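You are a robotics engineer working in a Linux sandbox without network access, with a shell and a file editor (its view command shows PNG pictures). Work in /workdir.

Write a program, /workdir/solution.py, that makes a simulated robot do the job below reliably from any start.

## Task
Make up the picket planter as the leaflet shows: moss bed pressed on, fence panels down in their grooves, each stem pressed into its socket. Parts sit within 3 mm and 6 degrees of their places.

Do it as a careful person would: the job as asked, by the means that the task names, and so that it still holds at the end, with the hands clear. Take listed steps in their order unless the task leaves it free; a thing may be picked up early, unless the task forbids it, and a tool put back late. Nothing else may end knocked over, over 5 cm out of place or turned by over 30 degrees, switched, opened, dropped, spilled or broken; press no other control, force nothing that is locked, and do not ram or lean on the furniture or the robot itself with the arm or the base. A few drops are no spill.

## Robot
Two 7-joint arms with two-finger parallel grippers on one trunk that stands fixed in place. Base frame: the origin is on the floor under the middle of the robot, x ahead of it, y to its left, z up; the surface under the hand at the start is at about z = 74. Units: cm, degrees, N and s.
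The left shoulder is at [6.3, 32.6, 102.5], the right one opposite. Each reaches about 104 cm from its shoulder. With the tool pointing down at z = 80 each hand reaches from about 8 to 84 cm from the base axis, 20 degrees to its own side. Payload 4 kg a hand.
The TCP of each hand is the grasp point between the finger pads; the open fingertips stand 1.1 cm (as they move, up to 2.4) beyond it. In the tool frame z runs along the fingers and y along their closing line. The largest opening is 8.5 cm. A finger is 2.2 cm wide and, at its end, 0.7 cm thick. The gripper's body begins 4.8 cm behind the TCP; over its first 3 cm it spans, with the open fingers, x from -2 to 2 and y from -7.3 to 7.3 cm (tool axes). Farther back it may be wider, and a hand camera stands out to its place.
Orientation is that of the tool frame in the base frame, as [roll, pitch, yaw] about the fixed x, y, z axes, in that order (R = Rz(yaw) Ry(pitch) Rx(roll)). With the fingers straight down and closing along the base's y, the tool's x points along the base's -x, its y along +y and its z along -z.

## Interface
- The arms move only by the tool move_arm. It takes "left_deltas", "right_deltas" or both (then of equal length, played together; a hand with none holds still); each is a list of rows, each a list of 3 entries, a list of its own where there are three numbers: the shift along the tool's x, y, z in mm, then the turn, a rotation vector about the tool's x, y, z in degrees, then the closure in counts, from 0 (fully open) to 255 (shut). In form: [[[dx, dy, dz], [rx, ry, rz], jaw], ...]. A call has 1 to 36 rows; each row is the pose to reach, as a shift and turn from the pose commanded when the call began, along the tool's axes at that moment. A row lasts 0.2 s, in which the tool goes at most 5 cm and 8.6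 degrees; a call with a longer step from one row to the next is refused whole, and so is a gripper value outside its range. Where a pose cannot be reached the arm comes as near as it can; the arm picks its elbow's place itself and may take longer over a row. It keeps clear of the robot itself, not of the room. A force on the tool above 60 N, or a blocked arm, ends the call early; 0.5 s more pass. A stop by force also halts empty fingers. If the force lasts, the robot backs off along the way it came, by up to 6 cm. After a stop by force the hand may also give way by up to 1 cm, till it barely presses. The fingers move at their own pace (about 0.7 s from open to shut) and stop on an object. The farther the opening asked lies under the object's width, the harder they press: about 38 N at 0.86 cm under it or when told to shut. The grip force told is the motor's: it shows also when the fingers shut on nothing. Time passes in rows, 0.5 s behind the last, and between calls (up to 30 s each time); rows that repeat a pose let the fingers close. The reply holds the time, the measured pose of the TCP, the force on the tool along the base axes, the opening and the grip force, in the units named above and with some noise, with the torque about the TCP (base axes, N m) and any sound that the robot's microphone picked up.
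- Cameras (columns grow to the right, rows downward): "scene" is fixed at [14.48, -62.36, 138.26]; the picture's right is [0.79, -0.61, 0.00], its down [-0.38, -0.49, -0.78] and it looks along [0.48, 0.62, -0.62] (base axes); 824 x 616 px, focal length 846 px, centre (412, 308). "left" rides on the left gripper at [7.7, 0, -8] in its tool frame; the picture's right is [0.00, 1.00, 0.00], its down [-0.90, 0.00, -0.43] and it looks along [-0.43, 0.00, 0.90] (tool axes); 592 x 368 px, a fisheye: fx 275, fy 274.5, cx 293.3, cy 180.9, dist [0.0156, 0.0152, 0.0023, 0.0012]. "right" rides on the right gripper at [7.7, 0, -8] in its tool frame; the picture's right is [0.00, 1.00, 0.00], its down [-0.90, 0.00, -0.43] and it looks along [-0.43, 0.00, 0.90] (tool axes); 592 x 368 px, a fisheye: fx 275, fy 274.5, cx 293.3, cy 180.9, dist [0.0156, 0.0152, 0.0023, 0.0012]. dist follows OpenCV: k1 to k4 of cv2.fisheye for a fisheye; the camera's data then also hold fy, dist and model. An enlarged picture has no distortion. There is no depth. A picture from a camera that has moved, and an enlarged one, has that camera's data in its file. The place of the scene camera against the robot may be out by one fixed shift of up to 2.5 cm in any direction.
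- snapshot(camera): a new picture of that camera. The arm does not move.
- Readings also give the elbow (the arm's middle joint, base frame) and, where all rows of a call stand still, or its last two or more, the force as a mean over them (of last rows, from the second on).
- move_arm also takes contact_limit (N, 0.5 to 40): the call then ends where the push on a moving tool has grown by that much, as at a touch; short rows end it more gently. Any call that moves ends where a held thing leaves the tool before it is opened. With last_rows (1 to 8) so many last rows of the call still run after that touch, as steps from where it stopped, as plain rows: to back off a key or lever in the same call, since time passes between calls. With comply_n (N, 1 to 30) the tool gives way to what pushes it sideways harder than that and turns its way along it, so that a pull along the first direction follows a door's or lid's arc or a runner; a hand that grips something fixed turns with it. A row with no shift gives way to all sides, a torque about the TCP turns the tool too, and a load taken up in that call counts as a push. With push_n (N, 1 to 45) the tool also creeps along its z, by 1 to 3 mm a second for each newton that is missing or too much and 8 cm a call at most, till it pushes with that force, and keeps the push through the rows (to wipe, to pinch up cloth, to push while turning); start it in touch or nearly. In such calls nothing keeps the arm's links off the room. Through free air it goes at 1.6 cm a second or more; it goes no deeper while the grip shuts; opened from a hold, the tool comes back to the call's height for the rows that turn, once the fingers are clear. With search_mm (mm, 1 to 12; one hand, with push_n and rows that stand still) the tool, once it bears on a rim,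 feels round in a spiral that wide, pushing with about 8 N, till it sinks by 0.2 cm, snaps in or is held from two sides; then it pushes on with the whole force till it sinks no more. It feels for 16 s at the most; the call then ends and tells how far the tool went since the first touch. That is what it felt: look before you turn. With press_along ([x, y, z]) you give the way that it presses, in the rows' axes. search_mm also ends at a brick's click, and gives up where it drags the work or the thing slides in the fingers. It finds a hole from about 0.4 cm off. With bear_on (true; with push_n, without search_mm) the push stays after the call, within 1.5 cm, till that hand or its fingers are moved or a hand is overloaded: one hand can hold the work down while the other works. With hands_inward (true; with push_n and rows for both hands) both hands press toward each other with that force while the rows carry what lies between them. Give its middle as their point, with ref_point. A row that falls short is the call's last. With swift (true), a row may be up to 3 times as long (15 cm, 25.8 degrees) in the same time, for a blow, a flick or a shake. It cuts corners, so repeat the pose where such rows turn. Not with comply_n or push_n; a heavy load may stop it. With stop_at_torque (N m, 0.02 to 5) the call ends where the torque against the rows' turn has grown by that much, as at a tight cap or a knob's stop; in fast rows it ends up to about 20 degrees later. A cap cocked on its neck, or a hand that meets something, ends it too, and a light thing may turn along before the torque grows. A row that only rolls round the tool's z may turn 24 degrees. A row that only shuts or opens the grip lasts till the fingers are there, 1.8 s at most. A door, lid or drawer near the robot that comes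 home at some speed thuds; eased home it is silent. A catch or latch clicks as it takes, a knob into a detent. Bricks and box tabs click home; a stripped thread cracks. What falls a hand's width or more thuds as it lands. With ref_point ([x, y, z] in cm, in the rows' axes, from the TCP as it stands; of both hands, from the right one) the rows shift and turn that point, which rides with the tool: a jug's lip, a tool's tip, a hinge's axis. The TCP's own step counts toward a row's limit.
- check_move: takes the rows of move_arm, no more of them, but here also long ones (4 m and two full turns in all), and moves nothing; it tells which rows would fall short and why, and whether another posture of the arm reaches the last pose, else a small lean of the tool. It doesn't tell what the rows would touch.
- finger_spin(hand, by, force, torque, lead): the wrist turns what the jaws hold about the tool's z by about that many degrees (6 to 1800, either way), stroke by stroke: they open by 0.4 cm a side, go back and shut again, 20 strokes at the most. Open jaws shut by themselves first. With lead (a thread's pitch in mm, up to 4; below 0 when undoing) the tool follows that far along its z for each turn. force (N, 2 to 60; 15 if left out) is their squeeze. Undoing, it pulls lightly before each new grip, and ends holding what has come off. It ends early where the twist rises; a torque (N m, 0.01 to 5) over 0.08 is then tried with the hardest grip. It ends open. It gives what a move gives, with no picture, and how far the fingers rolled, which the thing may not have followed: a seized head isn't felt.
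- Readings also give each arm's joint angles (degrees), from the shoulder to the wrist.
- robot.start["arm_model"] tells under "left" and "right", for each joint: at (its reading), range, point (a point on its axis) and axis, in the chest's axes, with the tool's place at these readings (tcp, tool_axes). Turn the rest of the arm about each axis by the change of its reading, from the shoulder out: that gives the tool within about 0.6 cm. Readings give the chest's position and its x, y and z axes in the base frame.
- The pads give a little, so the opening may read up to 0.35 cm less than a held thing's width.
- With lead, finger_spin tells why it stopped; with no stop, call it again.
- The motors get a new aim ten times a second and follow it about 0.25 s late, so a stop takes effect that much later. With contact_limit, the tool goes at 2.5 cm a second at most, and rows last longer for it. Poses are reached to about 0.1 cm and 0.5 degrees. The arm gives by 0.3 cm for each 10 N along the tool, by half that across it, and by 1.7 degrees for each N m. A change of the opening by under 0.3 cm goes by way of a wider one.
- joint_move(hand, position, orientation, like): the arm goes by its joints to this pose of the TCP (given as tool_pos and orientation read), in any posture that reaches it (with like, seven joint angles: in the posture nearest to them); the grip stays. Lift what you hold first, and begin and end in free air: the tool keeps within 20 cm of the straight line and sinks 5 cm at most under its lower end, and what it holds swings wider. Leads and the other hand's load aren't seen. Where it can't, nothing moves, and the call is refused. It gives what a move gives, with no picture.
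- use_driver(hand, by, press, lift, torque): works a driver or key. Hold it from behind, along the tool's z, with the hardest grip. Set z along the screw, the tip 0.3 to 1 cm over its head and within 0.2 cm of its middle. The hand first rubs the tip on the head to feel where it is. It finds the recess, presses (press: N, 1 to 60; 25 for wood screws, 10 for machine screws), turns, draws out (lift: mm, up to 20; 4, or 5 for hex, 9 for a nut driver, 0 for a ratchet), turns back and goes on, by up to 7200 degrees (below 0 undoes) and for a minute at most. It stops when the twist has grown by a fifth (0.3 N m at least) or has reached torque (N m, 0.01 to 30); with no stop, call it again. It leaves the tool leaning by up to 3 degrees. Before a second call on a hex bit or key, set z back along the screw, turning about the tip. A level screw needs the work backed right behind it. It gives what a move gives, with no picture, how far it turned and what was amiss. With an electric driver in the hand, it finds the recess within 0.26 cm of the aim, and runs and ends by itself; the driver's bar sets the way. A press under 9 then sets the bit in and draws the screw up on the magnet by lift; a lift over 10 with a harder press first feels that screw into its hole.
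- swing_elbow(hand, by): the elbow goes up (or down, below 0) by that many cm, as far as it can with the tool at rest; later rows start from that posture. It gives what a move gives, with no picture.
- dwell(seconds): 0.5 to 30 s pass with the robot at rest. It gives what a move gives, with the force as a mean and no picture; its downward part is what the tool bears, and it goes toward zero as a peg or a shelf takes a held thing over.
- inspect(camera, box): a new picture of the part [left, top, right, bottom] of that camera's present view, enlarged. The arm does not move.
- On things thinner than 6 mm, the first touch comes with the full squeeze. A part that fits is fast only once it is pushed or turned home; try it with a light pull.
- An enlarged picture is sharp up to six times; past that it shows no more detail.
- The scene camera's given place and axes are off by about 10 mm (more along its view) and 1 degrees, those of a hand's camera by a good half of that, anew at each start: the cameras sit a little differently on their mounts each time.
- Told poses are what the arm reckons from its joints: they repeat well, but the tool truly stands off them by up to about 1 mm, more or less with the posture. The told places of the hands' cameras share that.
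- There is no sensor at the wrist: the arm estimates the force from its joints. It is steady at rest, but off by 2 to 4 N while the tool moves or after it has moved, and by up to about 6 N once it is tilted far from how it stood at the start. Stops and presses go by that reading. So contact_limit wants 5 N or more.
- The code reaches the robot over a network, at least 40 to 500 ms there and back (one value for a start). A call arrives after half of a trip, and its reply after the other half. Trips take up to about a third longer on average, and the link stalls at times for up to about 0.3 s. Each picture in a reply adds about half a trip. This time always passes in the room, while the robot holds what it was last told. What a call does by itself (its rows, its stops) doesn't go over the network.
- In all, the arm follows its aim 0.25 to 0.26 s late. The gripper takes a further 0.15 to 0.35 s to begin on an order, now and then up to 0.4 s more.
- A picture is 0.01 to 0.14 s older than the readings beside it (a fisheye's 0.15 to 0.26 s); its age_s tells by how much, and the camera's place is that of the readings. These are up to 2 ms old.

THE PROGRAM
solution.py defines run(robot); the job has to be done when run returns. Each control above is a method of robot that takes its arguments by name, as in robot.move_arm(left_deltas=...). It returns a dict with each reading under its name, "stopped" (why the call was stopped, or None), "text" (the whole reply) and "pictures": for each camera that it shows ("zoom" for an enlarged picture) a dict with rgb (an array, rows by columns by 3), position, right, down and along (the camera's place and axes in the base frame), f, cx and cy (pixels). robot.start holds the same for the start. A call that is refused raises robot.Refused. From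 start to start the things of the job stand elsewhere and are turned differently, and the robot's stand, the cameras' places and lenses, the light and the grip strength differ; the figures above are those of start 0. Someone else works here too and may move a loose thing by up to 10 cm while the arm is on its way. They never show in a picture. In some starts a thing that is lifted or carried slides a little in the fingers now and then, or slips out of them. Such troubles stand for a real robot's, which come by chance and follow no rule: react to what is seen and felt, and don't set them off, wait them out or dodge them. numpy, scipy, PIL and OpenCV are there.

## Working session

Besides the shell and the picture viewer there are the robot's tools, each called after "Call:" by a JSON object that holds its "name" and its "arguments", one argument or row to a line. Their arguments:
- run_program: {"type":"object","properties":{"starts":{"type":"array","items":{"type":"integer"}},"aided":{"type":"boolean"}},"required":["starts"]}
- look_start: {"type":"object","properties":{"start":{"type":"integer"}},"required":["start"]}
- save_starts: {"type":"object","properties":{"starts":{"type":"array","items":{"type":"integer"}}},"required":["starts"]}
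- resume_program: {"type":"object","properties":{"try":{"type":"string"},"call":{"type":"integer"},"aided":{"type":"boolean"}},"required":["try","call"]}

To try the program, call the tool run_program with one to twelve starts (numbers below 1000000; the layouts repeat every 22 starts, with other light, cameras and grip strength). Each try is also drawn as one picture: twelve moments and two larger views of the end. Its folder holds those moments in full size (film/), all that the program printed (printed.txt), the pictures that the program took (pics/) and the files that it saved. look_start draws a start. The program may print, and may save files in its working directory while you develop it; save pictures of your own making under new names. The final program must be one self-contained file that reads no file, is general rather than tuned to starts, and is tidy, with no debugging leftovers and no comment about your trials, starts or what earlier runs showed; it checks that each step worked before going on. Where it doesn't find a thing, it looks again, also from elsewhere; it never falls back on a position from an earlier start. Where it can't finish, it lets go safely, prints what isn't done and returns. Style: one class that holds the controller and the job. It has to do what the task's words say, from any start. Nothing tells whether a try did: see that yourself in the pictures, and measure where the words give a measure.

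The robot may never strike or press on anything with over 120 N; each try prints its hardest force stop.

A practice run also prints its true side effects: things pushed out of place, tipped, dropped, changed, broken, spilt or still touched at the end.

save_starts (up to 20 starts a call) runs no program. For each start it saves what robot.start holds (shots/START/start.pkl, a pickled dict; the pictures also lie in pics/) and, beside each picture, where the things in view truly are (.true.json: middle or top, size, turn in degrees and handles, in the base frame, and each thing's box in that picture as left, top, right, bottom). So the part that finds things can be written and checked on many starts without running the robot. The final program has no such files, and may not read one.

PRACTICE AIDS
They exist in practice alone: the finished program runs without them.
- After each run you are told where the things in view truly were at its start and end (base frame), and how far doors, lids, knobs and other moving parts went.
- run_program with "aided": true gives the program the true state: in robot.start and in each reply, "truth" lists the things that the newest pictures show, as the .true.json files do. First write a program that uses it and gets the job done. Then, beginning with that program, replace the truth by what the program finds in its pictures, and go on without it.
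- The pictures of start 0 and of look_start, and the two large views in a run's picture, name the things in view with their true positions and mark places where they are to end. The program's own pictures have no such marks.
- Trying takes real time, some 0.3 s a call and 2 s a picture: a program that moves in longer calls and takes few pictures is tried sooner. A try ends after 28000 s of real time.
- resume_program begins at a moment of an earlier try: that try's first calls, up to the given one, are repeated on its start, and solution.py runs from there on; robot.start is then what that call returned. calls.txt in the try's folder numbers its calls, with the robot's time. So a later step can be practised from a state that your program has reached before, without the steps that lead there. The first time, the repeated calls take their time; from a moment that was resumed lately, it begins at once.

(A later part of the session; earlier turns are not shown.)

```bash
cd /workdir && sed -n 1,420p src/job.py
```

```text
# ---------------------------------------------------------------- the job

BACK = 7.0
LIFT = 3.5
CLEAR = 1.5
TRIES = 8
SURVEY = [(-2, 12, 15), (-4, 12, 40), (-4, 36, 40), (-2, 36, 15), (-2, 24, 22)]
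SIGHT_LINES = np.array([(cos(up) * cos(way), cos(up) * sin(way), sin(up))
                        for up in (30, 43, 56, 69) for way in range(0, 360, 15)])
FRAMINGS = np.array([turn(z=roll) @ turn(y=aside) @ turn(x=-14) @ inv(CAMERA)
                     for roll in range(0, 360, 45) for aside in (-28, 0, 28)])


class PlanterJob:
    """Controls both arms and does the job. A step that does not work out raises RuntimeError and is tried anew."""

    def __init__(self, robot):
        self.robot, self.readings = robot, robot.start
        chest = frame(robot.start["chest position"], np.array(robot.start["chest axes"]).T)
        self.shoulder = {hand: carry(chest, (6, 33 * side, 0)) for hand, side in SIDE.items()}
        self.fisheye = {hand: as_view(robot.start["pictures"][hand]) for hand in SIDE}
        self.mount = dict.fromkeys(SIDE, CAMERA)
        self.tint = dict.fromkeys(SIDE)
        self.opening = dict.fromkeys(SIDE, WIDE)
        self.held = dict.fromkeys(SIDE)
        self.heard = ""
        self.base = self.board = None
        self.ground = [block((15, 130), about(100), (0, TABLE + 29))]
        self.fixtures = []
        self.things = []

    # ------------------------------------------------------------ what is where

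    def tool(self, hand):
        axes = Rotation.from_euler("xyz", self.readings[hand + "_orientation"], degrees=True).as_matrix()
        return frame(self.readings[hand + "_tool_pos"], axes)

    def width(self, hand):
        return self.readings[hand + "_gripper_width"]

    def load(self, hand):
        """Blocks of the hand and of what it holds, in the tool's frame."""
        thing = self.held[hand]
        return np.array([*gripper(self.width(hand)), *(thing.in_hand @ thing.model.blocks if thing else ())])

    def arm(self, hand):
        tool, elbow = self.tool(hand), np.array(self.readings[hand + "_elbow"])
        return np.array([*tool @ self.load(hand), limb(elbow, wrist_of(tool)), limb(self.shoulder[hand], elbow)])

    def standing(self, but=None):
        """Blocks of the things that are not in a hand."""
        return [solid for thing in self.things if thing is not but and thing.in_hand is None
                for solid in thing.pose @ thing.model.blocks]

    def obstacles(self, hand=None, but=None):
        other_arm = grown(self.arm(OTHER[hand]), 1.5) if hand else ()
        return np.array([*self.ground, *self.fixtures, *self.standing(but), *other_arm])

    def placed(self, kind=None):
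        return [thing for thing in self.things if thing.seat is not None and kind in (None, thing.kind)]

    def open_seats(self, kind):
        return [seat for seat in SEATS[kind] if all(apart(seat, thing.seat)[0] > 1 for thing in self.placed(kind))]

    # ------------------------------------------------------------ moving

    def take_readings(self, reply):
        self.readings = reply
        self.heard += " ".join(line for line in reply["text"].splitlines() if line.startswith("heard"))
        for hand, thing in self.held.items():
            if thing:
                thing.pose = self.tool(hand) @ thing.in_hand
                if self.width(hand) < 0.45 * thing.grip.width:
                    self.held[hand], thing.in_hand = None, None
                    raise RuntimeError(f"the {thing.kind} slipped out of the fingers")

    def command(self, hand, steps, **options):
        jaw = 255 if self.opening[hand] == SHUT else int(np.clip((8.55 - self.opening[hand]) / 0.0335, 0, 255))
        rows = [[(10 * step[:3, 3]).tolist(), turn_of(step).tolist(), jaw] for step in steps]
        self.take_readings(self.robot.move_arm(**{hand + "_deltas": rows}, **options))

    def move(self, hand, *stops, step=4.0, **options):
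        """Go in straight lines through the poses and come to rest. False where the arm was stopped or fell short."""
        while len(stops):
            path = between([self.tool(hand), *stops], step)
            path, stops = path[:21], path[21:]
            self.command(hand, inv(self.tool(hand)) @ [*path, *[path[-1]] * 3], **options)
            distance, angle = apart(path[-1], self.tool(hand))
            if self.readings["stopped"] or distance > 1.5 or angle > 5:
                return False
        return True

    def set_fingers(self, hand, opening):
        self.opening[hand] = opening
        self.command(hand, [np.eye(4)] * 4)

    def swing(self, hand, goal):
        """Go by the joints into the elbow-up posture that the ways are planned for."""
        like = postures(hand, self.shoulder[hand], goal[None])[0][0]
        orientation = Rotation.from_matrix(goal[:3, :3]).as_euler("xyz", degrees=True)
        self.take_readings(self.robot.joint_move(hand=hand, position=goal[:3, 3].tolist(),
                                                 orientation=orientation.tolist(), like=like.tolist()))
        self.command(hand, [np.eye(4)] * 2)

    def room_for(self, hand, poses, load, obstacles):
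        """For each tool pose: the joint angles, their margin to the limits and the gap round the load and forearm."""
        angles, margin, elbows = postures(hand, self.shoulder[hand], poses)
        forearms = np.array(list(map(limb, elbows, wrist_of(poses))))
        return angles, margin, gaps(np.concatenate([poses[:, None] @ load, forearms[:, None]], 1), obstacles)

    def way_to(self, hand, goal):
        """The stops of the shortest free way to a tool pose, or None."""
        load, obstacles, ends = self.load(hand), self.obstacles(hand), [self.tool(hand), goal]
        stops = [shift(z=rise) @ end for rise in (0, 5, 12, 22) for end in ends]
        lifts = len(stops)
        stops += [shift(*12 * unit((self.shoulder[hand] - end[:3, 3])[:2]), rise) @ end for rise in (4, 14) for end in ends]
        stops += [shift(48, SIDE[hand] * y, 110) @ turn(z=yaw) @ DOWN for y in (0, 35) for yaw in (-90, 0, 90)]
        _, margins, room = self.room_for(hand, np.array(stops), load, obstacles)

        @cache
        def passable(a, b):
            angles, margin, gap = self.room_for(hand, np.array([stops[a], *between([stops[a], stops[b]], 2)]), load, obstacles)
            upright = a < 2 and b < lifts and b % 2 == a
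            return (gap.min() > (min(CLEAR, 0.6 * room[a] - 0.05) if upright else CLEAR)
                    and margin.min() > min(4, margins[0] - 2) and abs(np.diff(angles, axis=0)).max() < 90)

        cost = np.array([[6 + np.dot(apart(a, b), (1, 0.2)) for a in stops] for b in stops])
        while True:
            previous, chain = dijkstra(cost, indices=0, return_predecessors=True)[1], [1]
            if previous[1] < 0:
                return None
            while chain[0]:
                chain.insert(0, previous[chain[0]])
            barred = next((edge for edge in zip(chain, chain[1:]) if not passable(*sorted(edge))), None)
            if not barred:
                return [stops[k] for k in chain[1:]]
            cost[barred] = np.inf

    def route(self, hand, *goals):
        """Go to the first of the tool poses to which there is a free way; the other arm makes room if need be."""
        stops = next(filter(None, (self.way_to(hand, goal) for goal in goals)), None)
        if not stops:
            raise RuntimeError(f"the {hand} hand has no free way")
        if not self.move(hand, *stops):
            raise RuntimeError(f"the {hand} hand did not get through")

    def parking(self, hand):
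        return shift(50, (self.base.pose[1, 3] if self.base else 0) + 42 * SIDE[hand], 110) @ DOWN

    def park(self, hand):
        if apart(self.tool(hand), self.parking(hand))[0] > 2:
            self.route(hand, self.parking(hand))

    # ------------------------------------------------------------ looking

    def look(self, hand, points=None):
        """A picture from the hand's camera, enlarged round the points if there are any."""
        tool = self.tool(hand)
        if points is None:
            picture = self.robot.snapshot(camera=hand)["pictures"][hand]
            self.tint[hand] = tint_of(picture["rgb"].astype(float))
        else:
            size = np.array(self.fisheye[hand].rgb.shape[1::-1])
            uv = pixels(self.fisheye[hand], carry(inv(tool @ self.mount[hand]), points)).clip(0, size)
            middle, half = (uv.min(0) + uv.max(0)) / 2, np.maximum(np.ptp(uv, axis=0) / 2 + 12, 45)
            window = np.r_[(middle - half).clip(0, size - 40), (middle + half).clip(40, size)]
            picture = self.robot.inspect(camera=hand, box=[int(v) for v in window])["pictures"]["zoom"]
        lens = inv(tool @ CAMERA) @ towards(picture["position"], picture["along"], picture["right"])
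        return as_view(picture, hand=hand, lens=lens, camera=tool @ self.mount[hand] @ lens, tint=self.tint[hand],
                       fingers=tool @ gripper(self.width(hand))[:7])

    def aim_camera(self, hand, points, sides, but=None, keep_out=()):
        """Bring the camera to where it sees the points freely, from near one of the given sides."""
        middle, distance = points.mean(0), max(22, 1.2 * norm(np.ptp(points, axis=0)))
        obstacles = np.array([*self.obstacles(hand, but), *keep_out])
        poses, merit = [], []
        for line, farther in product(SIGHT_LINES, (0, 7)):
            eye = middle + (distance + farther) * line
            worth = 40 * (np.array(sides) @ line).max() - 40 * screened(points, eye, obstacles).mean() - farther / 2
            poses += list(towards(eye, -line, Z) @ FRAMINGS)
            merit += [worth] * len(FRAMINGS)
        poses = np.array(poses)
        margin, wrists = postures(hand, self.shoulder[hand], poses)[1], wrist_of(poses)
        merit = (merit + np.minimum(margin, 25) / 2 - norm(wrists - wrist_of(self.parking(hand)), axis=1) / 4
                 - norm(turn_of(inv(self.tool(hand)) @ poses), axis=1) / 20)
        order = np.array([k for k in np.argsort(-merit) if margin[k] > 10][:400], int)
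        order = order[self.room_for(hand, poses[order], self.load(hand), np.array([*self.obstacles(hand), *keep_out]))[2] > 2]
        unlike = np.sort(np.unique(np.round(wrists[order] / 12), axis=0, return_index=True)[1])
        self.route(hand, *poses[order[unlike[:10]]])

    def covers(self, view, thing):
        """The blocks that may hide the thing in a view, in the camera's frame."""
        hands = [solid for hand in SIDE for solid in self.tool(hand) @ gripper(self.width(hand)) if hand != view.hand]
        others = [solid for other in self.things if other is not thing for solid in other.pose @ other.model.blocks]
        return inv(view.camera) @ np.array([*view.fingers, *hands, *others])

    def calibrate(self, hand):
        """Find how the camera sits on the hand from where it sees the finger pads."""
        sights = []
        for opening in (SHUT, WIDE):
            self.set_fingers(hand, opening)
            self.set_fingers(hand, opening)
            view = self.look(hand, carry(self.tool(hand), PADS[opening].points))
            sights.append((view, PADS[opening], lambda p, lens=view.lens: inv(CAMERA @ nudge(p) @ lens), None, np.zeros((0, 4, 4))))
        for start in sorted(product(np.linspace(-1, 1, 6), np.linspace(-0.8, 0.8, 5), (-1, 0, 1)), key=norm):
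            found, _ = fit(sights, [*start, 0, 0, 0], [0.3, 0.3, 0.5, 0.1, 0.1, 0.1], (0.4, 0.3, 0.2))
            found, shares = fit(sights, found, [0.3] * 6, (0.2, 0.1, 0.06))
            if shares.mean() > 0.92:
                self.mount[hand] = CAMERA @ nudge(found)
                return True
        return False

    def fit_thing(self, thing, views, guesses, spread):
        """Fit the thing's pose to the views, from each of the guesses: the best pose and how well it agrees."""
        model, middle = thing.model, middle_of(thing)
        covers = [self.covers(view, thing) for view in views]
        results = []
        for pose in guesses:
            for body, cue, reaches in ((model.rough, model.cue, (1.2, 0.7, 0.4, 0.25)), (model.body, None, (0.25, 0.15, 0.08))):
                sights = [(view, body, lambda p, view=view: inv(view.camera) @ nudge_about(middle, p) @ pose, cue, cover)
                          for view, cover in zip(views, covers)]
                found, shares = fit(sights, np.zeros(6), spread, reaches)
                pose = nudge_about(middle, found) @ pose
            results.append((pose, np.nan_to_num(shares)))
        return max(results, key=lambda result: result[1].sum())

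    def locate(self, thing):
        """Look at a thing from two sides and find its pose."""
        middle, points = middle_of(thing), corners(thing.pose @ thing.model.blocks)
        hand = min(SIDE, key=lambda hand: norm(self.shoulder[hand] - middle))
        across = np.r_[np.linalg.eigh(np.cov(points[:, :2].T))[1][:, 0], 0]
        along = np.cross(Z, across)
        self.park(OTHER[hand])
        views = []
        for side in sorted((across, -across), key=lambda side: side @ (middle - self.tool(hand)[:3, 3])):
            self.aim_camera(hand, points, [cos(55) * side + sin(55) * Z], thing)
            views.append(self.look(hand, corners(grown(thing.pose @ thing.model.blocks, 1.5))))
        guesses = [shift(*slide * along) @ thing.pose for slide in (0, -1.4, 1.4)]
        if thing.pose[2, 2] < 0.7:
            guesses = [nudge_about(middle, (0, 0, 0, 0, 0, yaw)) @ pose for pose in guesses for yaw in (0, -14, 14, 166, 180, 194)]
        level = thing.pose[2, 2] > 0.999
        pose, shares = self.fit_thing(thing, views, guesses, [1, 1, 0.5, *[0.002 if level else 4] * 2, 6])
        if shares.min() < 0.3:
            raise RuntimeError(f"the {thing.kind} is not where it was seen")
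        thing.pose = pose

    def find_base(self):
        stances = [shift(z=TABLE + BOARD) @ turn(z=yaw) for yaw in range(-90, 90, 5)]
        for x, y in ((42, 20), (32, 26), (52, 23)):
            views = []
            for hand, side in SIDE.items():
                self.swing(hand, shift(x, side * y, 112) @ turn(y=-28) @ DOWN)
                views.append(self.look(hand))
            score, pose = scan(plan_layers(views, (52, 0), (40, 45), 0.6), KIT[BASE].paint, stances)
            if score > 0.3:
                self.base = new_thing(BASE, pose)
                return
        raise RuntimeError("the planter base was not found")

    def survey(self, offset=(0, 0)):
        """Wide pictures from all over the work."""
        views, over = [], shift(*self.base.pose[:2, 3] + offset, TABLE + 36)
        for hand, side in SIDE.items():
            self.set_fingers(hand, WIDE)
            for x, y, tilt in SURVEY:
                self.swing(hand, shift(x, side * y) @ over @ turn(y=-tilt) @ DOWN)
                views.append(self.look(hand))
            self.swing(hand, self.parking(hand))
        return views

    def find_room(self, views):
        """Find the base, the board and the leaflet; the arms stay over the table."""
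        centre, level = self.base.pose[:2, 3], shift(z=TABLE + BOARD)
        plans = plan_layers(views, centre, (40, 70), 0.5)
        self.base.pose = scan(plans, KIT[BASE].paint, [level @ turn(z=yaw) for yaw in range(-90, 90, 2)])[1]
        self.things = [self.base]
        wood = {"wood": filling([corners(block(about(16), about(44), (-0.1, 0)))], 0.4)}
        self.board = scan(plans, wood, [shift(*-self.base.pose[:2, 3]) @ self.base.pose])[1]
        self.ground = [block((0, 150), about(150), (0, TABLE)), self.board @ BOARD_TOP]
        self.fixtures = [find_leaflet(views, self.base.pose) @ turn(y=LEAFLET_LEAN) @ block((-0.5, 5), about(25), (0, 31))]
        self.fixtures += [shift(*self.board[:2, 3]) @ block(about(80), (70 * side, 90 * side), (0, 200)) for side in (-1, 1)]

    def find_parts(self, views):
        """Find the loose parts, the surest of each kind first; what is found hides nothing else."""
        self.things = [self.base, *self.placed()]
        for kind in (BED, RED, YELLOW, TUFT, LONG, SHORT):
            model = KIT[kind]
            for _ in self.open_seats(kind):
                hidden = [self.fixtures[0], *grown(np.array(self.standing()), 0.2)]
                plans = plan_layers(views, self.board[:2, 3] + (3, 0), (30, 62), 0.4, hidden)
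                for rest in model.rests:
                    upright = rest[2, 2] > 0.7
                    yaws = range(0, 360, 10) if not upright else [0] if model.turns is ANY_TURN else range(0, 180, 5)
                    levels = [TABLE + BOARD] if upright else [TABLE + BOARD, TABLE]
                    score, pose = scan(plans, model.paint, [shift(z=z) @ turn(z=yaw) @ rest for z in levels for yaw in yaws])
                    if score > (0.15 if kind in (LONG, SHORT) else 0.27):
                        self.things.append(new_thing(kind, pose))
                        break

    def find_holders(self, views):
        """The rack lies under the panels; a holder spans two tulips and its dark empty hole."""
        plans = plan_layers(views, self.board[:2, 3], (20, 48), 0.2)
        dark = cv2.dilate(plans.layer("dark", TABLE + BOARD + 1.6), np.ones((5, 5)))
        tulips = [thing.pose[:3, 3] for thing in self.things if thing.kind in (RED, YELLOW)]
        for a, b in product(tulips, repeat=2):
            holes = [dark.flat[norm(plans.grid[..., :2] - end[:2], axis=-1).argmin()] for end in (2 * a - b, 2 * b - a)]
            if 1 < norm(a - b) < 8 and holes[0] >= holes[1]:
                self.fixtures.append(towards(a, Z, a - b) @ block(about(8.6), about(1.3), (-0.2, 1.4)))
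        self.fixtures += [thing.pose @ block(about(1.8), about(2), (0, 1.7)) for thing in self.things if thing.kind in (LONG, SHORT)]

    # ------------------------------------------------------------ planning

    def rate(self, hand, thing, grip, poses, rise=LIFT):
        """How well the hand can take or leave the thing in each of the poses with that grip; -inf where it can't."""
        tools, obstacles, blocks = poses @ grip.tool, self.obstacles(but=thing), gripper(grip.opening)
        stations = np.stack([tools @ shift(z=-back) for back in (0, BACK / 2, BACK)] + [shift(z=rise) @ tools], 1)
        margin = postures(hand, self.shoulder[hand], stations.reshape(-1, 4, 4))[1].reshape(-1, 4).min(1)
        able, merit = margin > 8, np.full(len(poses), -np.inf)
        able[able] = gaps(tools[able, None] @ np.array([*blocks[:4], *gripper(grip.width)[:2]]), obstacles, 0.1) > 0.03
        if able.any():
            room = self.room_for(hand, stations[able].reshape(-1, 4, 4), blocks[4:], obstacles)[2].reshape(-1, 4).min(1)
            merit[able] = np.where(room > 0.35, np.minimum(margin[able], 25) + 8 * np.minimum(room, 1.5), -np.inf)
        return merit

    def plan(self, thing):
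        """How to bring the thing to an open seat, or else to a spot from which that can be done."""
        model, seats = thing.model, self.open_seats(thing.kind)
        if thing.kind == LONG:
            seats = [seat for seat in seats if seat[0, 3] == seats[0][0, 3]]
        leans = (0, -9, 9) if thing.kind == BED else (0,)
        takes = np.concatenate([model.turns @ nudge_about(2 * Z, (0, 0, 0, 0, lean, 0)) for lean in leans])
        seats = np.concatenate([seat @ model.turns for seat in seats])
        leaves = self.base.pose @ seats
        turning = norm(turn_of((inv(thing.pose @ takes)[:, None] @ leaves).reshape(-1, 4, 4)), axis=1).reshape(len(takes), -1)
        direct, takers, setters = [], [], []
        for hand, grip in product(SIDE, model.grips):
            take = self.rate(hand, thing, grip, thing.pose @ takes) - grip.cost - 100 * abs(takes[:, 2, 0])
            leave = self.rate(hand, thing, grip, leaves, model.hover) - (0 if grip.firm else np.inf)
            merit = take[:, None] + leave - turning / (2 if thing.kind in (RED, YELLOW) else 30)
            i, k = np.unravel_index(merit.argmax(), merit.shape)
            direct.append(SimpleNamespace(merit=merit[i, k], hand=hand, grip=grip, take=takes[i], seat=seats[k]))
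            takers.append(SimpleNamespace(merit=take.max(), hand=hand, grip=grip, take=takes[take.argmax()], seat=None))
            setters.append(SimpleNamespace(merit=leave.max() - grip.cost, hand=hand, grip=grip))
        if best_of(direct):
            return best_of(direct)[0]
        spots, takers, setters = self.free_spots(thing), best_of(takers, 4), best_of(setters, 4)
        if takers and setters and len(spots):
            onward = np.max([self.rate(way.hand, thing, way.grip, spots @ half) + way.merit
                             for way in setters for half in HALF_TURNS], 0)
            for way, half in product(takers, HALF_TURNS):
                merit = way.merit + self.rate(way.hand, thing, way.grip, spots @ half) + onward
                direct.append(SimpleNamespace(**{**vars(way), "merit": merit.max()}, spot=spots[merit.argmax()] @ half))
        if not best_of(direct):
            raise RuntimeError(f"no grip brings the {thing.kind} to its seat")
        return best_of(direct)[0]

    def free_spots(self, thing):
        """Poses in which the thing would lie on the board, clear of everything."""
        spots = np.array([self.board @ shift(x, y) @ turn(z=yaw) @ thing.model.rests[-1]
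                          for x in range(-12, 13, 4) for y in range(-36, 37, 8) for yaw in range(0, 360, 30)])
        blocks = spots[:, None] @ thing.model.blocks
        inside = abs(corners(inv(self.board @ BOARD_TOP) @ blocks)[:, :2]).reshape(len(spots), -1).max(1) < 0.97
        return spots[inside][gaps(blocks[inside], np.array([*self.fixtures, *self.standing(thing)])) > 2]

    # ------------------------------------------------------------ handling

    def pick(self, thing, hand, grip, take):
        """Grip the thing, turned by take, after a last look at it, and lift it."""
        if self.width(hand) > grip.opening:
            self.set_fingers(hand, grip.opening)
        self.opening[hand] = grip.opening
        self.route(hand, *(thing.pose @ take @ grip.tool @ shift(z=-back) for back in (BACK, 0.7 * BACK)))
        view = self.look(hand, corners(grown(thing.pose @ thing.model.blocks, 1)))
        pose, shares = self.fit_thing(thing, [view], [thing.pose], [0.5, 0.5, 0.001, 0.002, 0.002, 2])
        if shares[0] < 0.35 or apart(pose, thing.pose)[0] > 1:
            raise RuntimeError(f"the {thing.kind} is not where it was seen")
        thing.pose, tool = pose, pose @ take @ grip.tool
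        if self.move(hand, tool @ shift(z=-5), tool @ shift(z=-0.8), step=0.5, contact_limit=10):
            self.move(hand, tool, step=0.2, contact_limit=8)
        if apart(self.tool(hand), tool)[0] > 0.5:
            self.withdraw(hand)
            raise RuntimeError(f"the fingers met something beside the {thing.kind}")
        self.set_fingers(hand, SHUT)
        if not 0.6 < self.width(hand) / grip.width < 1.4:
            self.set_fingers(hand, grip.opening)
            self.withdraw(hand)
            raise RuntimeError(f"the fingers did not get the {thing.kind}")
        self.held[hand], thing.grip, thing.in_hand = thing, grip, inv(self.tool(hand)) @ pose @ take
        thing.in_hand[1, 3] = 0
        if not self.move(hand, shift(z=LIFT) @ self.tool(hand), step=1):
            raise RuntimeError(f"the {thing.kind} did not come up")

    def bring(self, hand, pose, rise=0.0):
        """The tool pose that has the held thing in the given pose, or above it."""
        return shift(z=rise) @ pose @ inv(self.held[hand].in_hand)

    def withdraw(self, hand):
        self.move(hand, self.tool(hand) @ shift(z=-BACK), step=1.5, contact_limit=20)

    def release(self, hand):
        thing, self.held[hand] = self.held[hand], None
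        thing.in_hand = None
        self.set_fingers(hand, thing.grip.opening)
        self.withdraw(hand)

    def lay_down(self, hand, spot):
        self.route(hand, self.bring(hand, spot, 4))
        if self.move(hand, self.bring(hand, spot, 1), contact_limit=8):
            self.move(hand, self.bring(hand, spot, 0.05), step=0.2, contact_limit=6)
        self.release(hand)

    def measure(self, hand, seat, leeway):
        """Look at the held thing and the planter with both cameras.

        Renews how the thing sits in the hand and where the planter stands; gives the seat's pose.
        """
        thing, tool, goal = self.held[hand], self.tool(hand), self.base.pose @ seat
        anchors = [self.base, *self.placed(BED)]
        points = np.vstack([corners(thing.pose @ thing.model.blocks), corners(grown(goal @ thing.model.blocks[:1], 4))])
        views = [self.look(hand, points), self.look(OTHER[hand], points)]
```

```bash
cd /workdir && sed -n 420,540p src/job.py; cat src/find.py; cat src/dbg.py
```

```text
        views = [self.look(hand, points), self.look(OTHER[hand], points)]

        def sight(view, body):
            def place(p):
                camera = view.camera if view.hand == hand else nudge_about(goal[:3, 3], p[12:]) @ view.camera
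                pose = tool @ nudge(p[:6]) @ thing.in_hand if body is thing else nudge_about(goal[:3, 3], p[6:12]) @ body.pose
                return inv(camera) @ pose
            return view, body.model.body, place, None, self.covers(view, body)

        part, planter = [sight(view, thing) for view in views], [sight(view, body) for view in views for body in anchors]
        loose, arms = np.array([0.5, 0.1, 0.5, 2, 6, 2]), np.array([0.15, 0.15, 0.1, 0.02, 0.02, 0.4, 0.1, 0.1, 0.1, 0.2, 0.2, 0.2])
        found, _ = fit(planter, np.zeros(18), [*loose, *arms], (0.4, 0.25, 0.12))
        starts = product((0, -1.2, 1.2), (0, -0.7, 0.7), (0, -10, 10)) if leeway else [(0, 0, 0)]
        fits = [fit(part, [x, 0, z, 0, tilt, 0, *found[6:]], [*loose, *arms / 100], (0.6, 0.35, 0.2, 0.1)) for x, z, tilt in starts]
        found = max(fits, key=lambda result: np.nansum(result[1]))[0]
        found, shares = fit(part + planter, found, [*loose, *arms / 2], (0.25, 0.15, 0.1, 0.06))
        if not (np.nanmin(shares[:2], initial=1) > 0.3 and shares[1] > 0.3 and np.nanmean(shares[2:]) > 0.3):
            raise RuntimeError(f"the {thing.kind} could not be made out in the hand")
        thing.in_hand = nudge(found[:6]) @ thing.in_hand
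        thing.pose = tool @ thing.in_hand
        for body in (self.base, *self.placed()):
            body.pose = nudge_about(goal[:3, 3], found[6:12] * (1, 1, 1, 0, 0, 1)) @ body.pose
        return self.base.pose @ seat

    def seat(self, hand, seat):
        """Line the held thing up over its seat, press it home and let go once it is seen to sit."""
        thing, goal = self.held[hand], self.base.pose @ seat
        model = thing.model
        self.route(hand, self.bring(hand, goal, model.hover))
        tool = self.bring(hand, goal)
        sides = [cos(35) * side * tool[:3, 1] + sin(35) * Z for side in (-1, 1)]
        keep_out = grown(np.concatenate([tool @ shift(z=-back) @ gripper(thing.grip.opening) for back in (0, BACK)]), 1.5)
        self.aim_camera(OTHER[hand], corners(shift(z=model.entry) @ goal @ model.blocks[:1]), sides, keep_out=keep_out[6:])
        for attempt in range(3):
            goal = self.measure(hand, seat, attempt == 0)
            miss = misplacement(thing.pose, shift(z=model.hover) @ goal, model)
            self.move(hand, self.bring(hand, goal, model.hover))
            if miss < 0.4:
                break
        for _ in range(5):
            self.move(hand, self.bring(hand, goal, model.entry), step=0.5, contact_limit=8)
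            if misplacement(thing.pose, shift(z=thing.pose[2, 3] - goal[2, 3]) @ goal, model) < 0.07:
                break
        self.heard = ""
        self.press(hand, goal, 13 if model.snaps else 6)
        goal = self.measure(hand, seat, False)
        if misplacement(thing.pose, goal, model) > 0.28 or (model.snaps and "snap" not in self.heard):
            self.move(hand, self.bring(hand, goal, model.hover), step=0.5)
            raise RuntimeError(f"the {thing.kind} did not go home")
        thing.seat = seat
        self.release(hand)
        thing.pose = self.base.pose @ seat

    def press(self, hand, goal, force):
        """Push the held thing down to its seat, till it resists by that force, and ease off."""
        model, idle = self.held[hand].model, self.readings[hand + "_contact_force"][2]
        if self.move(hand, self.bring(hand, goal, 0.6), step=0.25, contact_limit=force):
            self.move(hand, self.bring(hand, goal, -0.6 if model.snaps else -0.1), step=0.07, contact_limit=force)
        surplus = self.readings[hand + "_contact_force"][2] - idle - 3
        if surplus > 0:
            self.move(hand, shift(z=0.03 * surplus) @ self.tool(hand))

    # ------------------------------------------------------------ the steps

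    def prepare(self):
        for hand in SIDE:
            self.swing(hand, self.parking(hand))
        self.find_base()
        for hand in SIDE:
            self.swing(hand, self.parking(hand))
            if not self.calibrate(hand):
                raise RuntimeError(f"the {hand} camera could not be calibrated")
        views = self.survey()
        self.find_room(views)
        self.find_parts(views)
        self.find_holders(views)
        self.locate(self.base)

    def add(self, kind):
        """Bring one more part of a kind to its seat, or nearer to it."""
        hand = next((hand for hand in SIDE if self.held[hand]), None)
        if not hand:
            loose = [thing for thing in self.things if thing.kind == kind and thing.seat is None]
            if not loose:
                raise RuntimeError(f"no {kind} is to be seen")
            if loose[0].pose[2, 2] < 0.999:
                self.locate(loose[0])
            self.way = self.plan(loose[0])
            self.park(OTHER[self.way.hand])
            self.pick(loose[0], self.way.hand, self.way.grip, self.way.take)
        if self.way.seat is None:
            self.lay_down(self.way.hand, self.way.spot)
        else:
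            self.seat(self.way.hand, self.way.seat)

    def recover(self, attempt):
        for hand in SIDE:
            self.park(hand)
        if not any(self.held.values()):
            self.find_parts(self.survey((3 * cos(130 * attempt), 5 * sin(130 * attempt))))

    def run(self):
        self.prepare()
        for kind in SEATS:
            setbacks = 0
            while self.open_seats(kind):
                try:
                    self.add(kind)
                except RuntimeError as trouble:
                    print(f"Trying again: {trouble}.")
                    setbacks += 1
                    if setbacks > 2:
                        return
                    self.recover(setbacks)
        for hand in SIDE:
            self.park(hand)


def run(robot):
    PlanterJob(robot).run()
# ---------------------------------------------------------------- searching

def tint_of(rgb):
    """The colour cast of a picture, from its palest parts."""
    pixels = rgb[rgb.max(-1) < 250]
    palest = pixels[pixels.min(1) >= np.percentile(pixels.min(1), 85)]
    return np.median(palest / palest.mean(1, keepdims=True), 0)


def colour_map(view, colour):
    """How much each pixel has of one of the kit's colours, from 0 to 1."""
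    r, g, b = np.moveaxis(view.rgb / view.tint, -1, 0)
    top = np.maximum(r, g) + 8
    value, low, high = {"green": ((g - np.maximum(r, b)) / top, 0.03, 0.15),
                        "red": ((r - 2 * g + b) / top, 0.22, 0.42),
                        "yellow": (np.minimum(2 * g - r - b, 4 * (r - g) + 0.7 * top) / top, 0.2, 0.36),
                        "wood": (np.minimum(r - b, 4 * (r - g)) / top, 0.12, 0.3),
                        "dark": (1 - top / np.median(top), 0.4, 0.7),
                        "pale": ((np.minimum(g, b) + 4) / top, 0.62, 0.82)}[colour]
    return ((value - low) / (high - low)).clip(0, 1).astype(np.float32)


def uncovered(view, blocks=()):
    """Mask of the pixels that show neither the hand, nor one of the blocks, nor the lens's dark corners."""
    rows, columns = np.indices(view.rgb.shape[:2])
    mask = (np.hypot(rows - view.cy, columns - view.cx) < 1.08 * view.f) | (view.dist is None)
    mask = mask.astype(np.float32)
    for solid in inv(view.camera) @ np.array([*view.fingers, *blocks]):
        points = corners(solid)
        points = ((points[:, None] + points) / 2).reshape(-1, 3)
        points = points[unit(points)[:, 2] > 0.2]
        if len(points) > 2:
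            cv2.fillConvexPoly(mask, cv2.convexHull(pixels(view, points).round().astype(np.int32)), 0)
    return cv2.erode(mask, np.ones((3, 3)))


def plan_layers(views, centre, half_size, cell, hidden=()):
    """A function that gives, for a colour and a height, a ground plan of how the views agree on that colour."""
    counts = (np.array(half_size) / cell).astype(int)
    grid = np.stack(np.meshgrid(*[np.arange(-n, n + 1) for n in counts], [0], indexing="ij"), -1)[:, :, 0] * cell
    grid = grid + (centre[0], centre[1], 0)
    masks = [uncovered(view, hidden) for view in views]

    @cache
    def maps(colour):
        return [np.dstack([colour_map(view, colour) * mask, mask]) for view, mask in zip(views, masks)]

    @cache
    def layer(colour, height, widest=0):
        if widest:
            return cv2.morphologyEx(layer(colour, height), cv2.MORPH_TOPHAT, np.ones((int(widest / cell) | 1,) * 2))
        votes = sum(sample(image, pixels(view, carry(inv(view.camera), grid + height * Z)), cv2.BORDER_CONSTANT)
                    for view, image in zip(views, maps(colour)))
        return votes[..., 0] / (votes[..., 1] + 0.08 * len(views))

    return SimpleNamespace(layer=layer, grid=grid, cell=cell)


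def scan(plans, paint, poses):
    """Slide a thing's coloured points, in each of the poses, over the ground plans: the best score and the pose there."""
    best = 0.0, None
    for pose in poses:
        score = 0
        for colour, points in paint.items():
            points = carry(pose, points)
            widest = round(min(cv2.minAreaRect(points[:, :2].astype(np.float32))[1]) + 3)
            levels = np.round(points[:, 2] / 0.8)
            cells = np.round(points[:, :2] / plans.cell).astype(int)
            rim = int(np.ceil(0.5 / plans.cell))
            half = abs(cells).max(0) + 3 * rim
            for level in np.unique(levels):
                inside = np.zeros(2 * half + 1, np.float32)
                inside[tuple((cells[levels == level] + half).T)] = 1
                inside = cv2.morphologyEx(inside, cv2.MORPH_CLOSE, np.ones((rim | 1, rim | 1)))
                near, far = (cv2.dilate(inside, np.ones((2 * size + 1,) * 2)) for size in (rim // 2, 3 * rim))
                kernel = (inside / inside.sum() - (far - near) / (far - near).sum()) * np.mean(levels == level)
                layer = plans.layer(colour, 0.8 * level, widest)
                score = score + cv2.filter2D(layer, -1, kernel) / len(paint)
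        spot = np.unravel_index(score.argmax(), score.shape)
        if score[spot] > best[0]:
            best = score[spot], shift(*plans.grid[spot]) @ pose
    return best


def find_leaflet(views, base):
    """The pose of the leaflet's foot: the leaning plane on which the views agree about its drawings."""
    def ink(view, blur):
        grey = np.log(view.rgb.mean(-1) + 20)
        detail = cv2.GaussianBlur(grey, (0, 0), 2 * blur) - cv2.GaussianBlur(grey, (0, 0), 5 * blur)
        coloured = cv2.morphologyEx(1 - colour_map(view, "pale"), cv2.MORPH_OPEN, np.ones((11, 11)))
        return np.tanh(8 * detail) * cv2.erode(uncovered(view) * (coloured < 0.5), np.ones((15, 15)))

    def votes(foot):
        page = carry(foot @ turn(y=LEAFLET_LEAN), np.dstack([0 * up, across, up]))
        seen = [sample(image, pixels(view, carry(inv(view.camera), page)), cv2.BORDER_CONSTANT)
                for view, image in zip(views, inks)]
        return np.sum(seen, 0) ** 2 - np.sum(np.square(seen), 0)

    best = base @ shift(30, 0, -BOARD)
    for blur, slide, swing in ((1.2, 10, 24), (0.7, 1, 3)):
        inks = [ink(view, blur) for view in views]
        across, up = np.meshgrid(np.arange(-36, 36, 0.6 * blur), np.arange(0.5, 24, 0.6 * blur))
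        steps = product(np.linspace(-slide, slide, 21 if slide > 1 else 7), np.linspace(-swing, swing, 17 if slide > 1 else 7))
        best = max((best @ shift(x) @ turn(z=angle) for x, angle in steps), key=lambda foot: votes(foot).sum())
    along = np.convolve(votes(best).sum(0), abs(across[0]) < 19, "same")
    return best @ shift(y=across[0, along > 0.97 * along.max()].mean())




import pickle,time,traceback,os
np.set_printoptions(precision=2,suppress=True,linewidth=200)
LOG=open('log.txt','w')
def log(*a): print(*a,file=LOG); LOG.flush()
_fit=fit
LAST={}
def fit(sights,start,spread,reaches):
    r=_fit(sights,start,spread,reaches); LAST['r']=r; return r
_scan=scan
def scan(plans,paint,poses):
    r=_scan(plans,paint,poses); log('   scan',list(paint),round(float(r[0]),2),None if r[1] is None else r[1][:3,3]); return r
class Spy:
    def __init__(s,r): s.r=r; s.start=r.start; s.Refused=r.Refused; s.truth={}; s.n=0; s.take(r.start)
    def take(s,rep):
        t=rep.get('truth')
        if t: s.new=(t['things'] if isinstance(t,dict) else t)
    def __getattr__(s,name):
        def call(**k):
            rep=getattr(s.r,name)(**k); s.n+=1; s.take(rep)
            ex=[l for l in rep['text'].split('\n') if not l.startswith(('left_','right_','chest','time_s','truth')) and 'joints allow' not in l]
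            if name in('move_arm','joint_move') and (rep['stopped'] or ex): log(f'   #{s.n}',name,rep['stopped'],[e[:200] for e in ex])
            return rep
        return call
def strip(t): return None if t is None else {k:v for k,v in vars(t).items() if k!='model'}
class Dbg(PlanterJob):
    def __init__(s,robot):
        super().__init__(robot); s.nv=0; os.makedirs('views',exist_ok=True)
    def true(s,thing):
        T=[t for t in getattr(s.robot,'new',[]) if thing.kind.split()[0] in t['name'] and thing.kind.split()[1] in t['name']]
        if not T: return ''
        c=middle_of(thing); t=min(T,key=lambda t:norm(t['centre']-c))
        return f"true d={np.array(t['centre'])-c} yaw {t['yaw']} tilt {t['tilt']}"
    def say(s,thing):
        p=thing.pose; ax=p[:3,2] if p[2,2]<.7 else p[:3,0]
        return f"{thing.kind} {middle_of(thing)} yaw {np.degrees(np.arctan2(ax[1],ax[0])):.1f} tilt {np.degrees(np.arccos(min(1,p[2,2]))):.1f} {s.true(thing)}"
    def look(s,hand,points=None):
        v=super().look(hand,points); s.nv+=1; v.n=s.nv
        d=dict(vars(v)); d['rgb']=cv2.imencode('.jpg',v.rgb.astype(np.uint8),[1,97,cv2.IMWRITE_JPEG_SAMPLING_FACTOR,cv2.IMWRITE_JPEG_SAMPLING_FACTOR_444])[1]
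        d['state']=dict(things=[strip(t) for t in s.things],readings={k:x for k,x in s.readings.items() if k not in('pictures','truth','arm_model')},base=strip(s.base),board=s.board,ground=s.ground,fixtures=s.fixtures,mount=s.mount,shoulder=s.shoulder,truth=getattr(s.robot,'new',None),call=s.robot.n)
        pickle.dump(d,open(f'views/{s.nv:03d}.pkl','wb')); return v
    def calibrate(s,hand):
        r=super().calibrate(hand); log('calibrate',hand,r,*LAST['r'],'v',s.nv); return r
    def fit_thing(s,thing,views,guesses,spread):
        t=time.process_time(); r=super().fit_thing(thing,views,guesses,spread); old=thing.pose; thing.pose=r[0]
        log('  fit',[v.n for v in views],views[0].hand[0],r[1],'moved',np.round(apart(old,r[0]),2),s.say(thing),f'{time.process_time()-t:.1f}s'); thing.pose=old; return r
    def find_parts(s,views):
        t=time.process_time(); super().find_parts(views); log('parts',[v.n for v in views],f'{time.process_time()-t:.1f}s')
        for t in s.things: log('    ',s.say(t))
    def plan(s,thing):
        t=time.process_time(); w=super().plan(thing); g=thing.pose@w.take@w.grip.tool
        log('  plan',w.hand,'merit',round(w.merit,1),'cost',round(w.grip.cost,1),'z',g[:3,2],'x',g[:3,0],'seat',None if w.seat is None else (w.seat[:3,3],(w.seat@w.grip.tool)[:3,2]),getattr(w,'spot',np.eye(4))[:3,3],f'{time.process_time()-t:.1f}s'); return w
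    def move(s,hand,*stops,**k):
        r=super().move(hand,*stops,**k); e=apart(stops[-1],s.tool(hand))
        if not r or k.get('step',1)<.6: log(f'   #{s.robot.n} move',hand[0],r,k,'left',(stops[-1]-s.tool(hand))[:3,3],round(e[1],1),'F',s.readings[hand+'_contact_force'],'w',s.width(hand),'' if r or 'contact_limit' in k else (s.readings[hand+'_joint angles'],postures(hand,s.shoulder[hand],stops[-1][None])[:2]))
        return r
    def measure(s,hand,seat,leeway):
        th=s.held[hand]; t=time.process_time()
        try: g=super().measure(hand,seat,leeway)
        finally: p,sh=LAST['r']; log('  meas',[s.nv-1,s.nv],sh,'grip',p[:6],'base',p[6:9],'w',p[12:15],f'{time.process_time()-t:.1f}s')
        log('       off',(th.pose-g)[:3,3],turn_of(th.pose@inv(g)),s.true(th)); return g
    def add(s,kind):
        log(f'== {kind} call {s.robot.n} t={s.readings["time_s"]} cpu {time.process_time():.0f}')
        try: super().add(kind)
        except Exception as e: log('!! ',repr(e),'call',s.robot.n,'view',s.nv); raise
def run(robot):
    j=Dbg(Spy(robot))
    try: j.run()
    finally: log('end calls',j.robot.n,'views',j.nv,'t',j.readings['time_s'],'cpu',time.process_time())
```

```bash
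cd /workdir && cat fake.py dev.py ed.py; ls runs
```

```text
from dev import *
class Fake(PlanterJob):
    def __init__(s,n,verbose=False,seed=0):
        s.verbose=verbose; T=truth(n); s.t=0; s.calls=0; s.notes=[]; s.rng=np.random.default_rng(n+100*seed)
        start=pickle.load(open('shots/0/start.pkl','rb'))
        class R: pass
        r=R(); r.start=start; r.Refused=KeyError; super().__init__(r); s.readings=dict(start); s.readings['stopped']=None; s.T=T; s.n=n; s.seed=seed
    def put(s,hand,pose):
        q,m,e=postures(hand,s.shoulder[hand],pose[None]); R=s.readings
        R[hand+'_tool_pos']=pose[:3,3].copy(); R[hand+'_orientation']=Rotation.from_matrix(pose[:3,:3]).as_euler('xyz',degrees=True); R[hand+'_elbow']=e[0]; R[hand+'_joint angles']=q[0]
        w=s.opening[hand]
        if w==SHUT: w=s.held[hand].grip.width if s.held[hand] else s.want
        R[hand+'_gripper_width']=w; R['text']='heard: snap'; s.take_readings(R); return m[0]
    want=0
    def command(s,hand,steps,**o):
        d=norm(np.diff(np.r_[[[0,0,0]],np.array(steps)[:,:3,3]],axis=0),axis=1)
        s.t+=(np.maximum(d/2.5,.2).sum() if o else .2*len(steps))+.65; s.calls+=1
        assert len(steps)<=36 and d.max()<5
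        s.put(hand,s.tool(hand)@steps[-1])
    def swing(s,hand,goal): s.put(hand,goal); s.t+=5
    def look(s,hand,points=None): s.t+=.1; return SimpleNamespace(hand=hand)
    def fit_thing(s,thing,views,guesses,spread,*a,**k): return thing.pose,np.ones(len(views))
    def measure(s,hand,seat,leeway): s.t+=1; return s.base.pose@seat
    def press(s,hand,goal,force): s.move(hand,s.bring(hand,goal)); s.t+=5
    def pick(s,thing,hand,grip,*a):
        s.want=grip.width; super().pick(thing,hand,grip,*a)
    def find_parts(s,views): pass
    def survey(s,*a): s.t+=70
    def inspect_planter(s,*a): return []
    def prepare(s):
        seen=[]; L=None
        b=[t for t in s.T if t['name']=='planter base'][0]['centre']; B=shift(b[0],b[1],75.2)
        s.base=new_thing(BASE,B); s.things=[s.base]
        for t in s.T:
            c=np.array(t['centre']); nm=t['name']
            if any(nm==a and norm(c-p)<1 for a,p in seen): continue
            seen.append((nm,c))
            if 'leaflet' in nm: L=shift(c[0],c[1],74)@turn(z=t['yaw']+90)@shift(-9.65)
            elif nm==BED: s.things.append(new_thing(BED,shift(c[0],c[1],75.2)@turn(z=(t['yaw']+180)%180-90)))
            elif 'panel' in nm: s.things.append(new_thing(LONG if 'long' in nm else SHORT,shift(c[0],c[1],75.2)))
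            elif 'tulip' in nm: s.things.append(new_thing(nm,shift(c[0],c[1],75.4)))
            elif nm==TUFT: s.things.append(new_thing(nm,shift(*c)@turn(z=t['yaw']-90)@turn(y=t['tilt'])@turn(z=180)@shift(z=-4.95)))
        if L is None: L=B@shift(s.rng.uniform(27,30),s.rng.uniform(-5,12),-1.2)@turn(z=s.rng.uniform(-8,8))
        s.board=B@shift(4); s.set_room(L) if hasattr(s,'set_room') else None
        s.ground=[block((0,150),about(150),(0,TABLE)),s.board@BOARD_TOP]
        s.fixtures=[L@turn(y=LEAFLET_LEAN)@block((-.5,5),about(25),(0,31))]+[shift(*s.board[:2,3])@block(about(80),(70*side,90*side),(0,200)) for side in(-1,1)]
        s.fixtures+=[B@shift(x,-31)@block(about(1.3),about(8.6),(0,1.6)) for x in(6,-4.5)]+[t.pose@block(about(1.8),about(2),(0,1.7)) for t in s.things if t.kind in(LONG,SHORT)]
        for h in SIDE: s.put(h,s.parking(h))
        s.t=130
    def plan(s,thing):
        w=super().plan(thing); s.notes.append(f"{thing.kind[0]}{w.hand[0].upper()}{w.merit:.0f}{'' if w.seat is not None else '*'}")
        if s.verbose: g=thing.pose@w.take@w.grip.tool; print(round(s.t),thing.kind,thing.pose[:3,3],w.hand,round(w.merit),g[:3,2],None if w.seat is None else (w.seat[:3,3],(w.seat@w.grip.tool)[:3,2]))
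        return w
    def add(s,*a):
        try: super().add(*a)
        except RuntimeError as e:
            s.notes.append(f'[{e}]')
            if s.verbose: import traceback; traceback.print_exc()
            raise
def one(n):
    import io,contextlib
    t=time.time(); j=Fake(n)
    try:
        with contextlib.redirect_stdout(io.StringIO()): j.run()
    except RuntimeError as e: j.notes.append(f'<<{e}>>')
    return f"{n} {len(j.placed())} t={j.t:.0f} cpu={time.time()-t:.0f} "+' '.join(j.notes)
if __name__=='__main__':
    if len(sys.argv)>1: j=Fake(int(sys.argv[1]),True); j.run(); print(j.t,j.notes)
    else:
        from multiprocessing import Pool
        for l in Pool(2).imap(one,range(22)): print(l,flush=True)
import pickle,time,glob,os,json,sys
for _f in ('head','geo','body','pic','parts','find','job'):
    exec(compile(open(f'/workdir/src/{_f}.py').read(),f'/workdir/src/{_f}.py','exec'))
from PIL import Image
np.set_printoptions(precision=2,suppress=True,linewidth=190)
def view(run,n):
    if not run.startswith('runs'): run=sorted(glob.glob(f'runs/*{run}'))[-1]
    v=SimpleNamespace(**pickle.load(open(f'{run}/views/{n:03d}.pkl','rb'))); v.rgb=cv2.imdecode(v.rgb,1).astype(np.float32); return v
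def job_at(v):
    s=v.state; j=PlanterJob.__new__(PlanterJob)
    j.things=[SimpleNamespace(**t,model=KIT[t['kind']]) for t in s['things']]
    j.base=j.things[0] if j.things else SimpleNamespace(**s['base'],model=KIT[BASE]) if s['base'] else None
    j.readings=s['readings']; j.held=dict.fromkeys(SIDE)
    for k in('board','ground','fixtures','mount','shoulder'): setattr(j,k,s[k])
    for t in j.things:
        if t.in_hand is not None: j.held[min(SIDE,key=lambda h:apart(j.tool(h)@t.in_hand,t.pose)[0])]=t
    return j
def u8(a,s=1):
    a=np.clip(a,0,255).astype(np.uint8)
    if a.ndim==2: a=np.dstack([a]*3)
    return cv2.resize(a,None,fx=s,fy=s,interpolation=cv2.INTER_AREA if s<1 else cv2.INTER_CUBIC) if s!=1 else a.copy()
def out(ims,c=3,n='v/a.png'):
    H=max(i.shape[0] for i in ims);W=max(i.shape[1] for i in ims);o=np.zeros((H*((len(ims)+c-1)//c),W*min(c,len(ims)),3),np.uint8)
    for k,i in enumerate(ims): o[k//c*H:k//c*H+i.shape[0],k%c*W:k%c*W+i.shape[1]]=u8(i)
    Image.fromarray(o).save(n)
def truth(n):
    T={}
    for m in range(n%22,26,22):
      for c in ('scene','left','right'):
        for t in json.load(open(f'shots/{m}/pics/000_{c}.true.json'))['things']: T[(t['name'],tuple(t['centre']))]=t
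    return list(T.values())
def draw(view,body,pose,reach=.1,cue=None,covers=np.zeros((0,4,4)),s=1,im=None):
    if im is None: im=u8(view.rgb,s)
    m=match_edges(view,body,pose,reach,cue,covers)
    if m:
        e=misfit(view,m,pose)
        for u,ee,w in zip(pixels(view,carry(pose,m.points)),e,m.weight):
            cv2.circle(im,tuple(int(round(16*((k+.5)*s-.5))) for k in u),14,(0,0,255) if abs(ee)<max(1.2,.05*m.per_cm) and w>.3 else (255,0,0),-1,cv2.LINE_AA,4)
    return im
def overlay(v,j,things,s=1):
    im=u8(v.rgb,s)
    for t in things: draw(v,t.model.body,inv(v.camera)@t.pose,covers=j.covers(v,t),s=s,im=im)
    return im
def sub(f,a,b,n=1):
    f=f'/workdir/src/{f}.py'; s=open(f).read(); assert s.count(a)>=1,(f,a); assert n==0 or s.count(a)==n,(f,a,s.count(a)); open(f,'w').write(s.replace(a,b))
def meth(name,new,f='job'):
    """replace a method/function by name"""
    import re
    f=f'/workdir/src/{f}.py'; s=open(f).read()
    m=re.search(r'^( *)def '+name+r'\(.*?(?=^\1(?:def |# ---)|^\S(?<![)\]])|\Z)',s[:],re.S|re.M) if False else None
    L=s.split('\n'); i=next(k for k,l in enumerate(L) if l.lstrip().startswith(f'def {name}(') and len(l)-len(l.lstrip()) in(0,4) and (f.endswith('job.py') and l.startswith('    ') or not f.endswith('job.py') and not l.startswith(' ')))
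    ind=len(L[i])-len(L[i].lstrip()); k=i+1
    while k<len(L) and (not L[k].strip() or len(L[k])-len(L[k].lstrip())>ind): k+=1
    while not L[k-1].strip(): k-=1
    L[i:k]=new.strip('\n').split('\n') if new.strip() else []
    open(f,'w').write('\n'.join(L))
003_start0
004_start0
005_start0
006_start0
006_start13
006_start2
007_start0
008_start13
009_start13
010_start10
010_start14
010_start16
010_start17
010_start23
010_start27
010_start3
010_start31
010_start42
010_start7
011_start27
012_start0
013_start0
```

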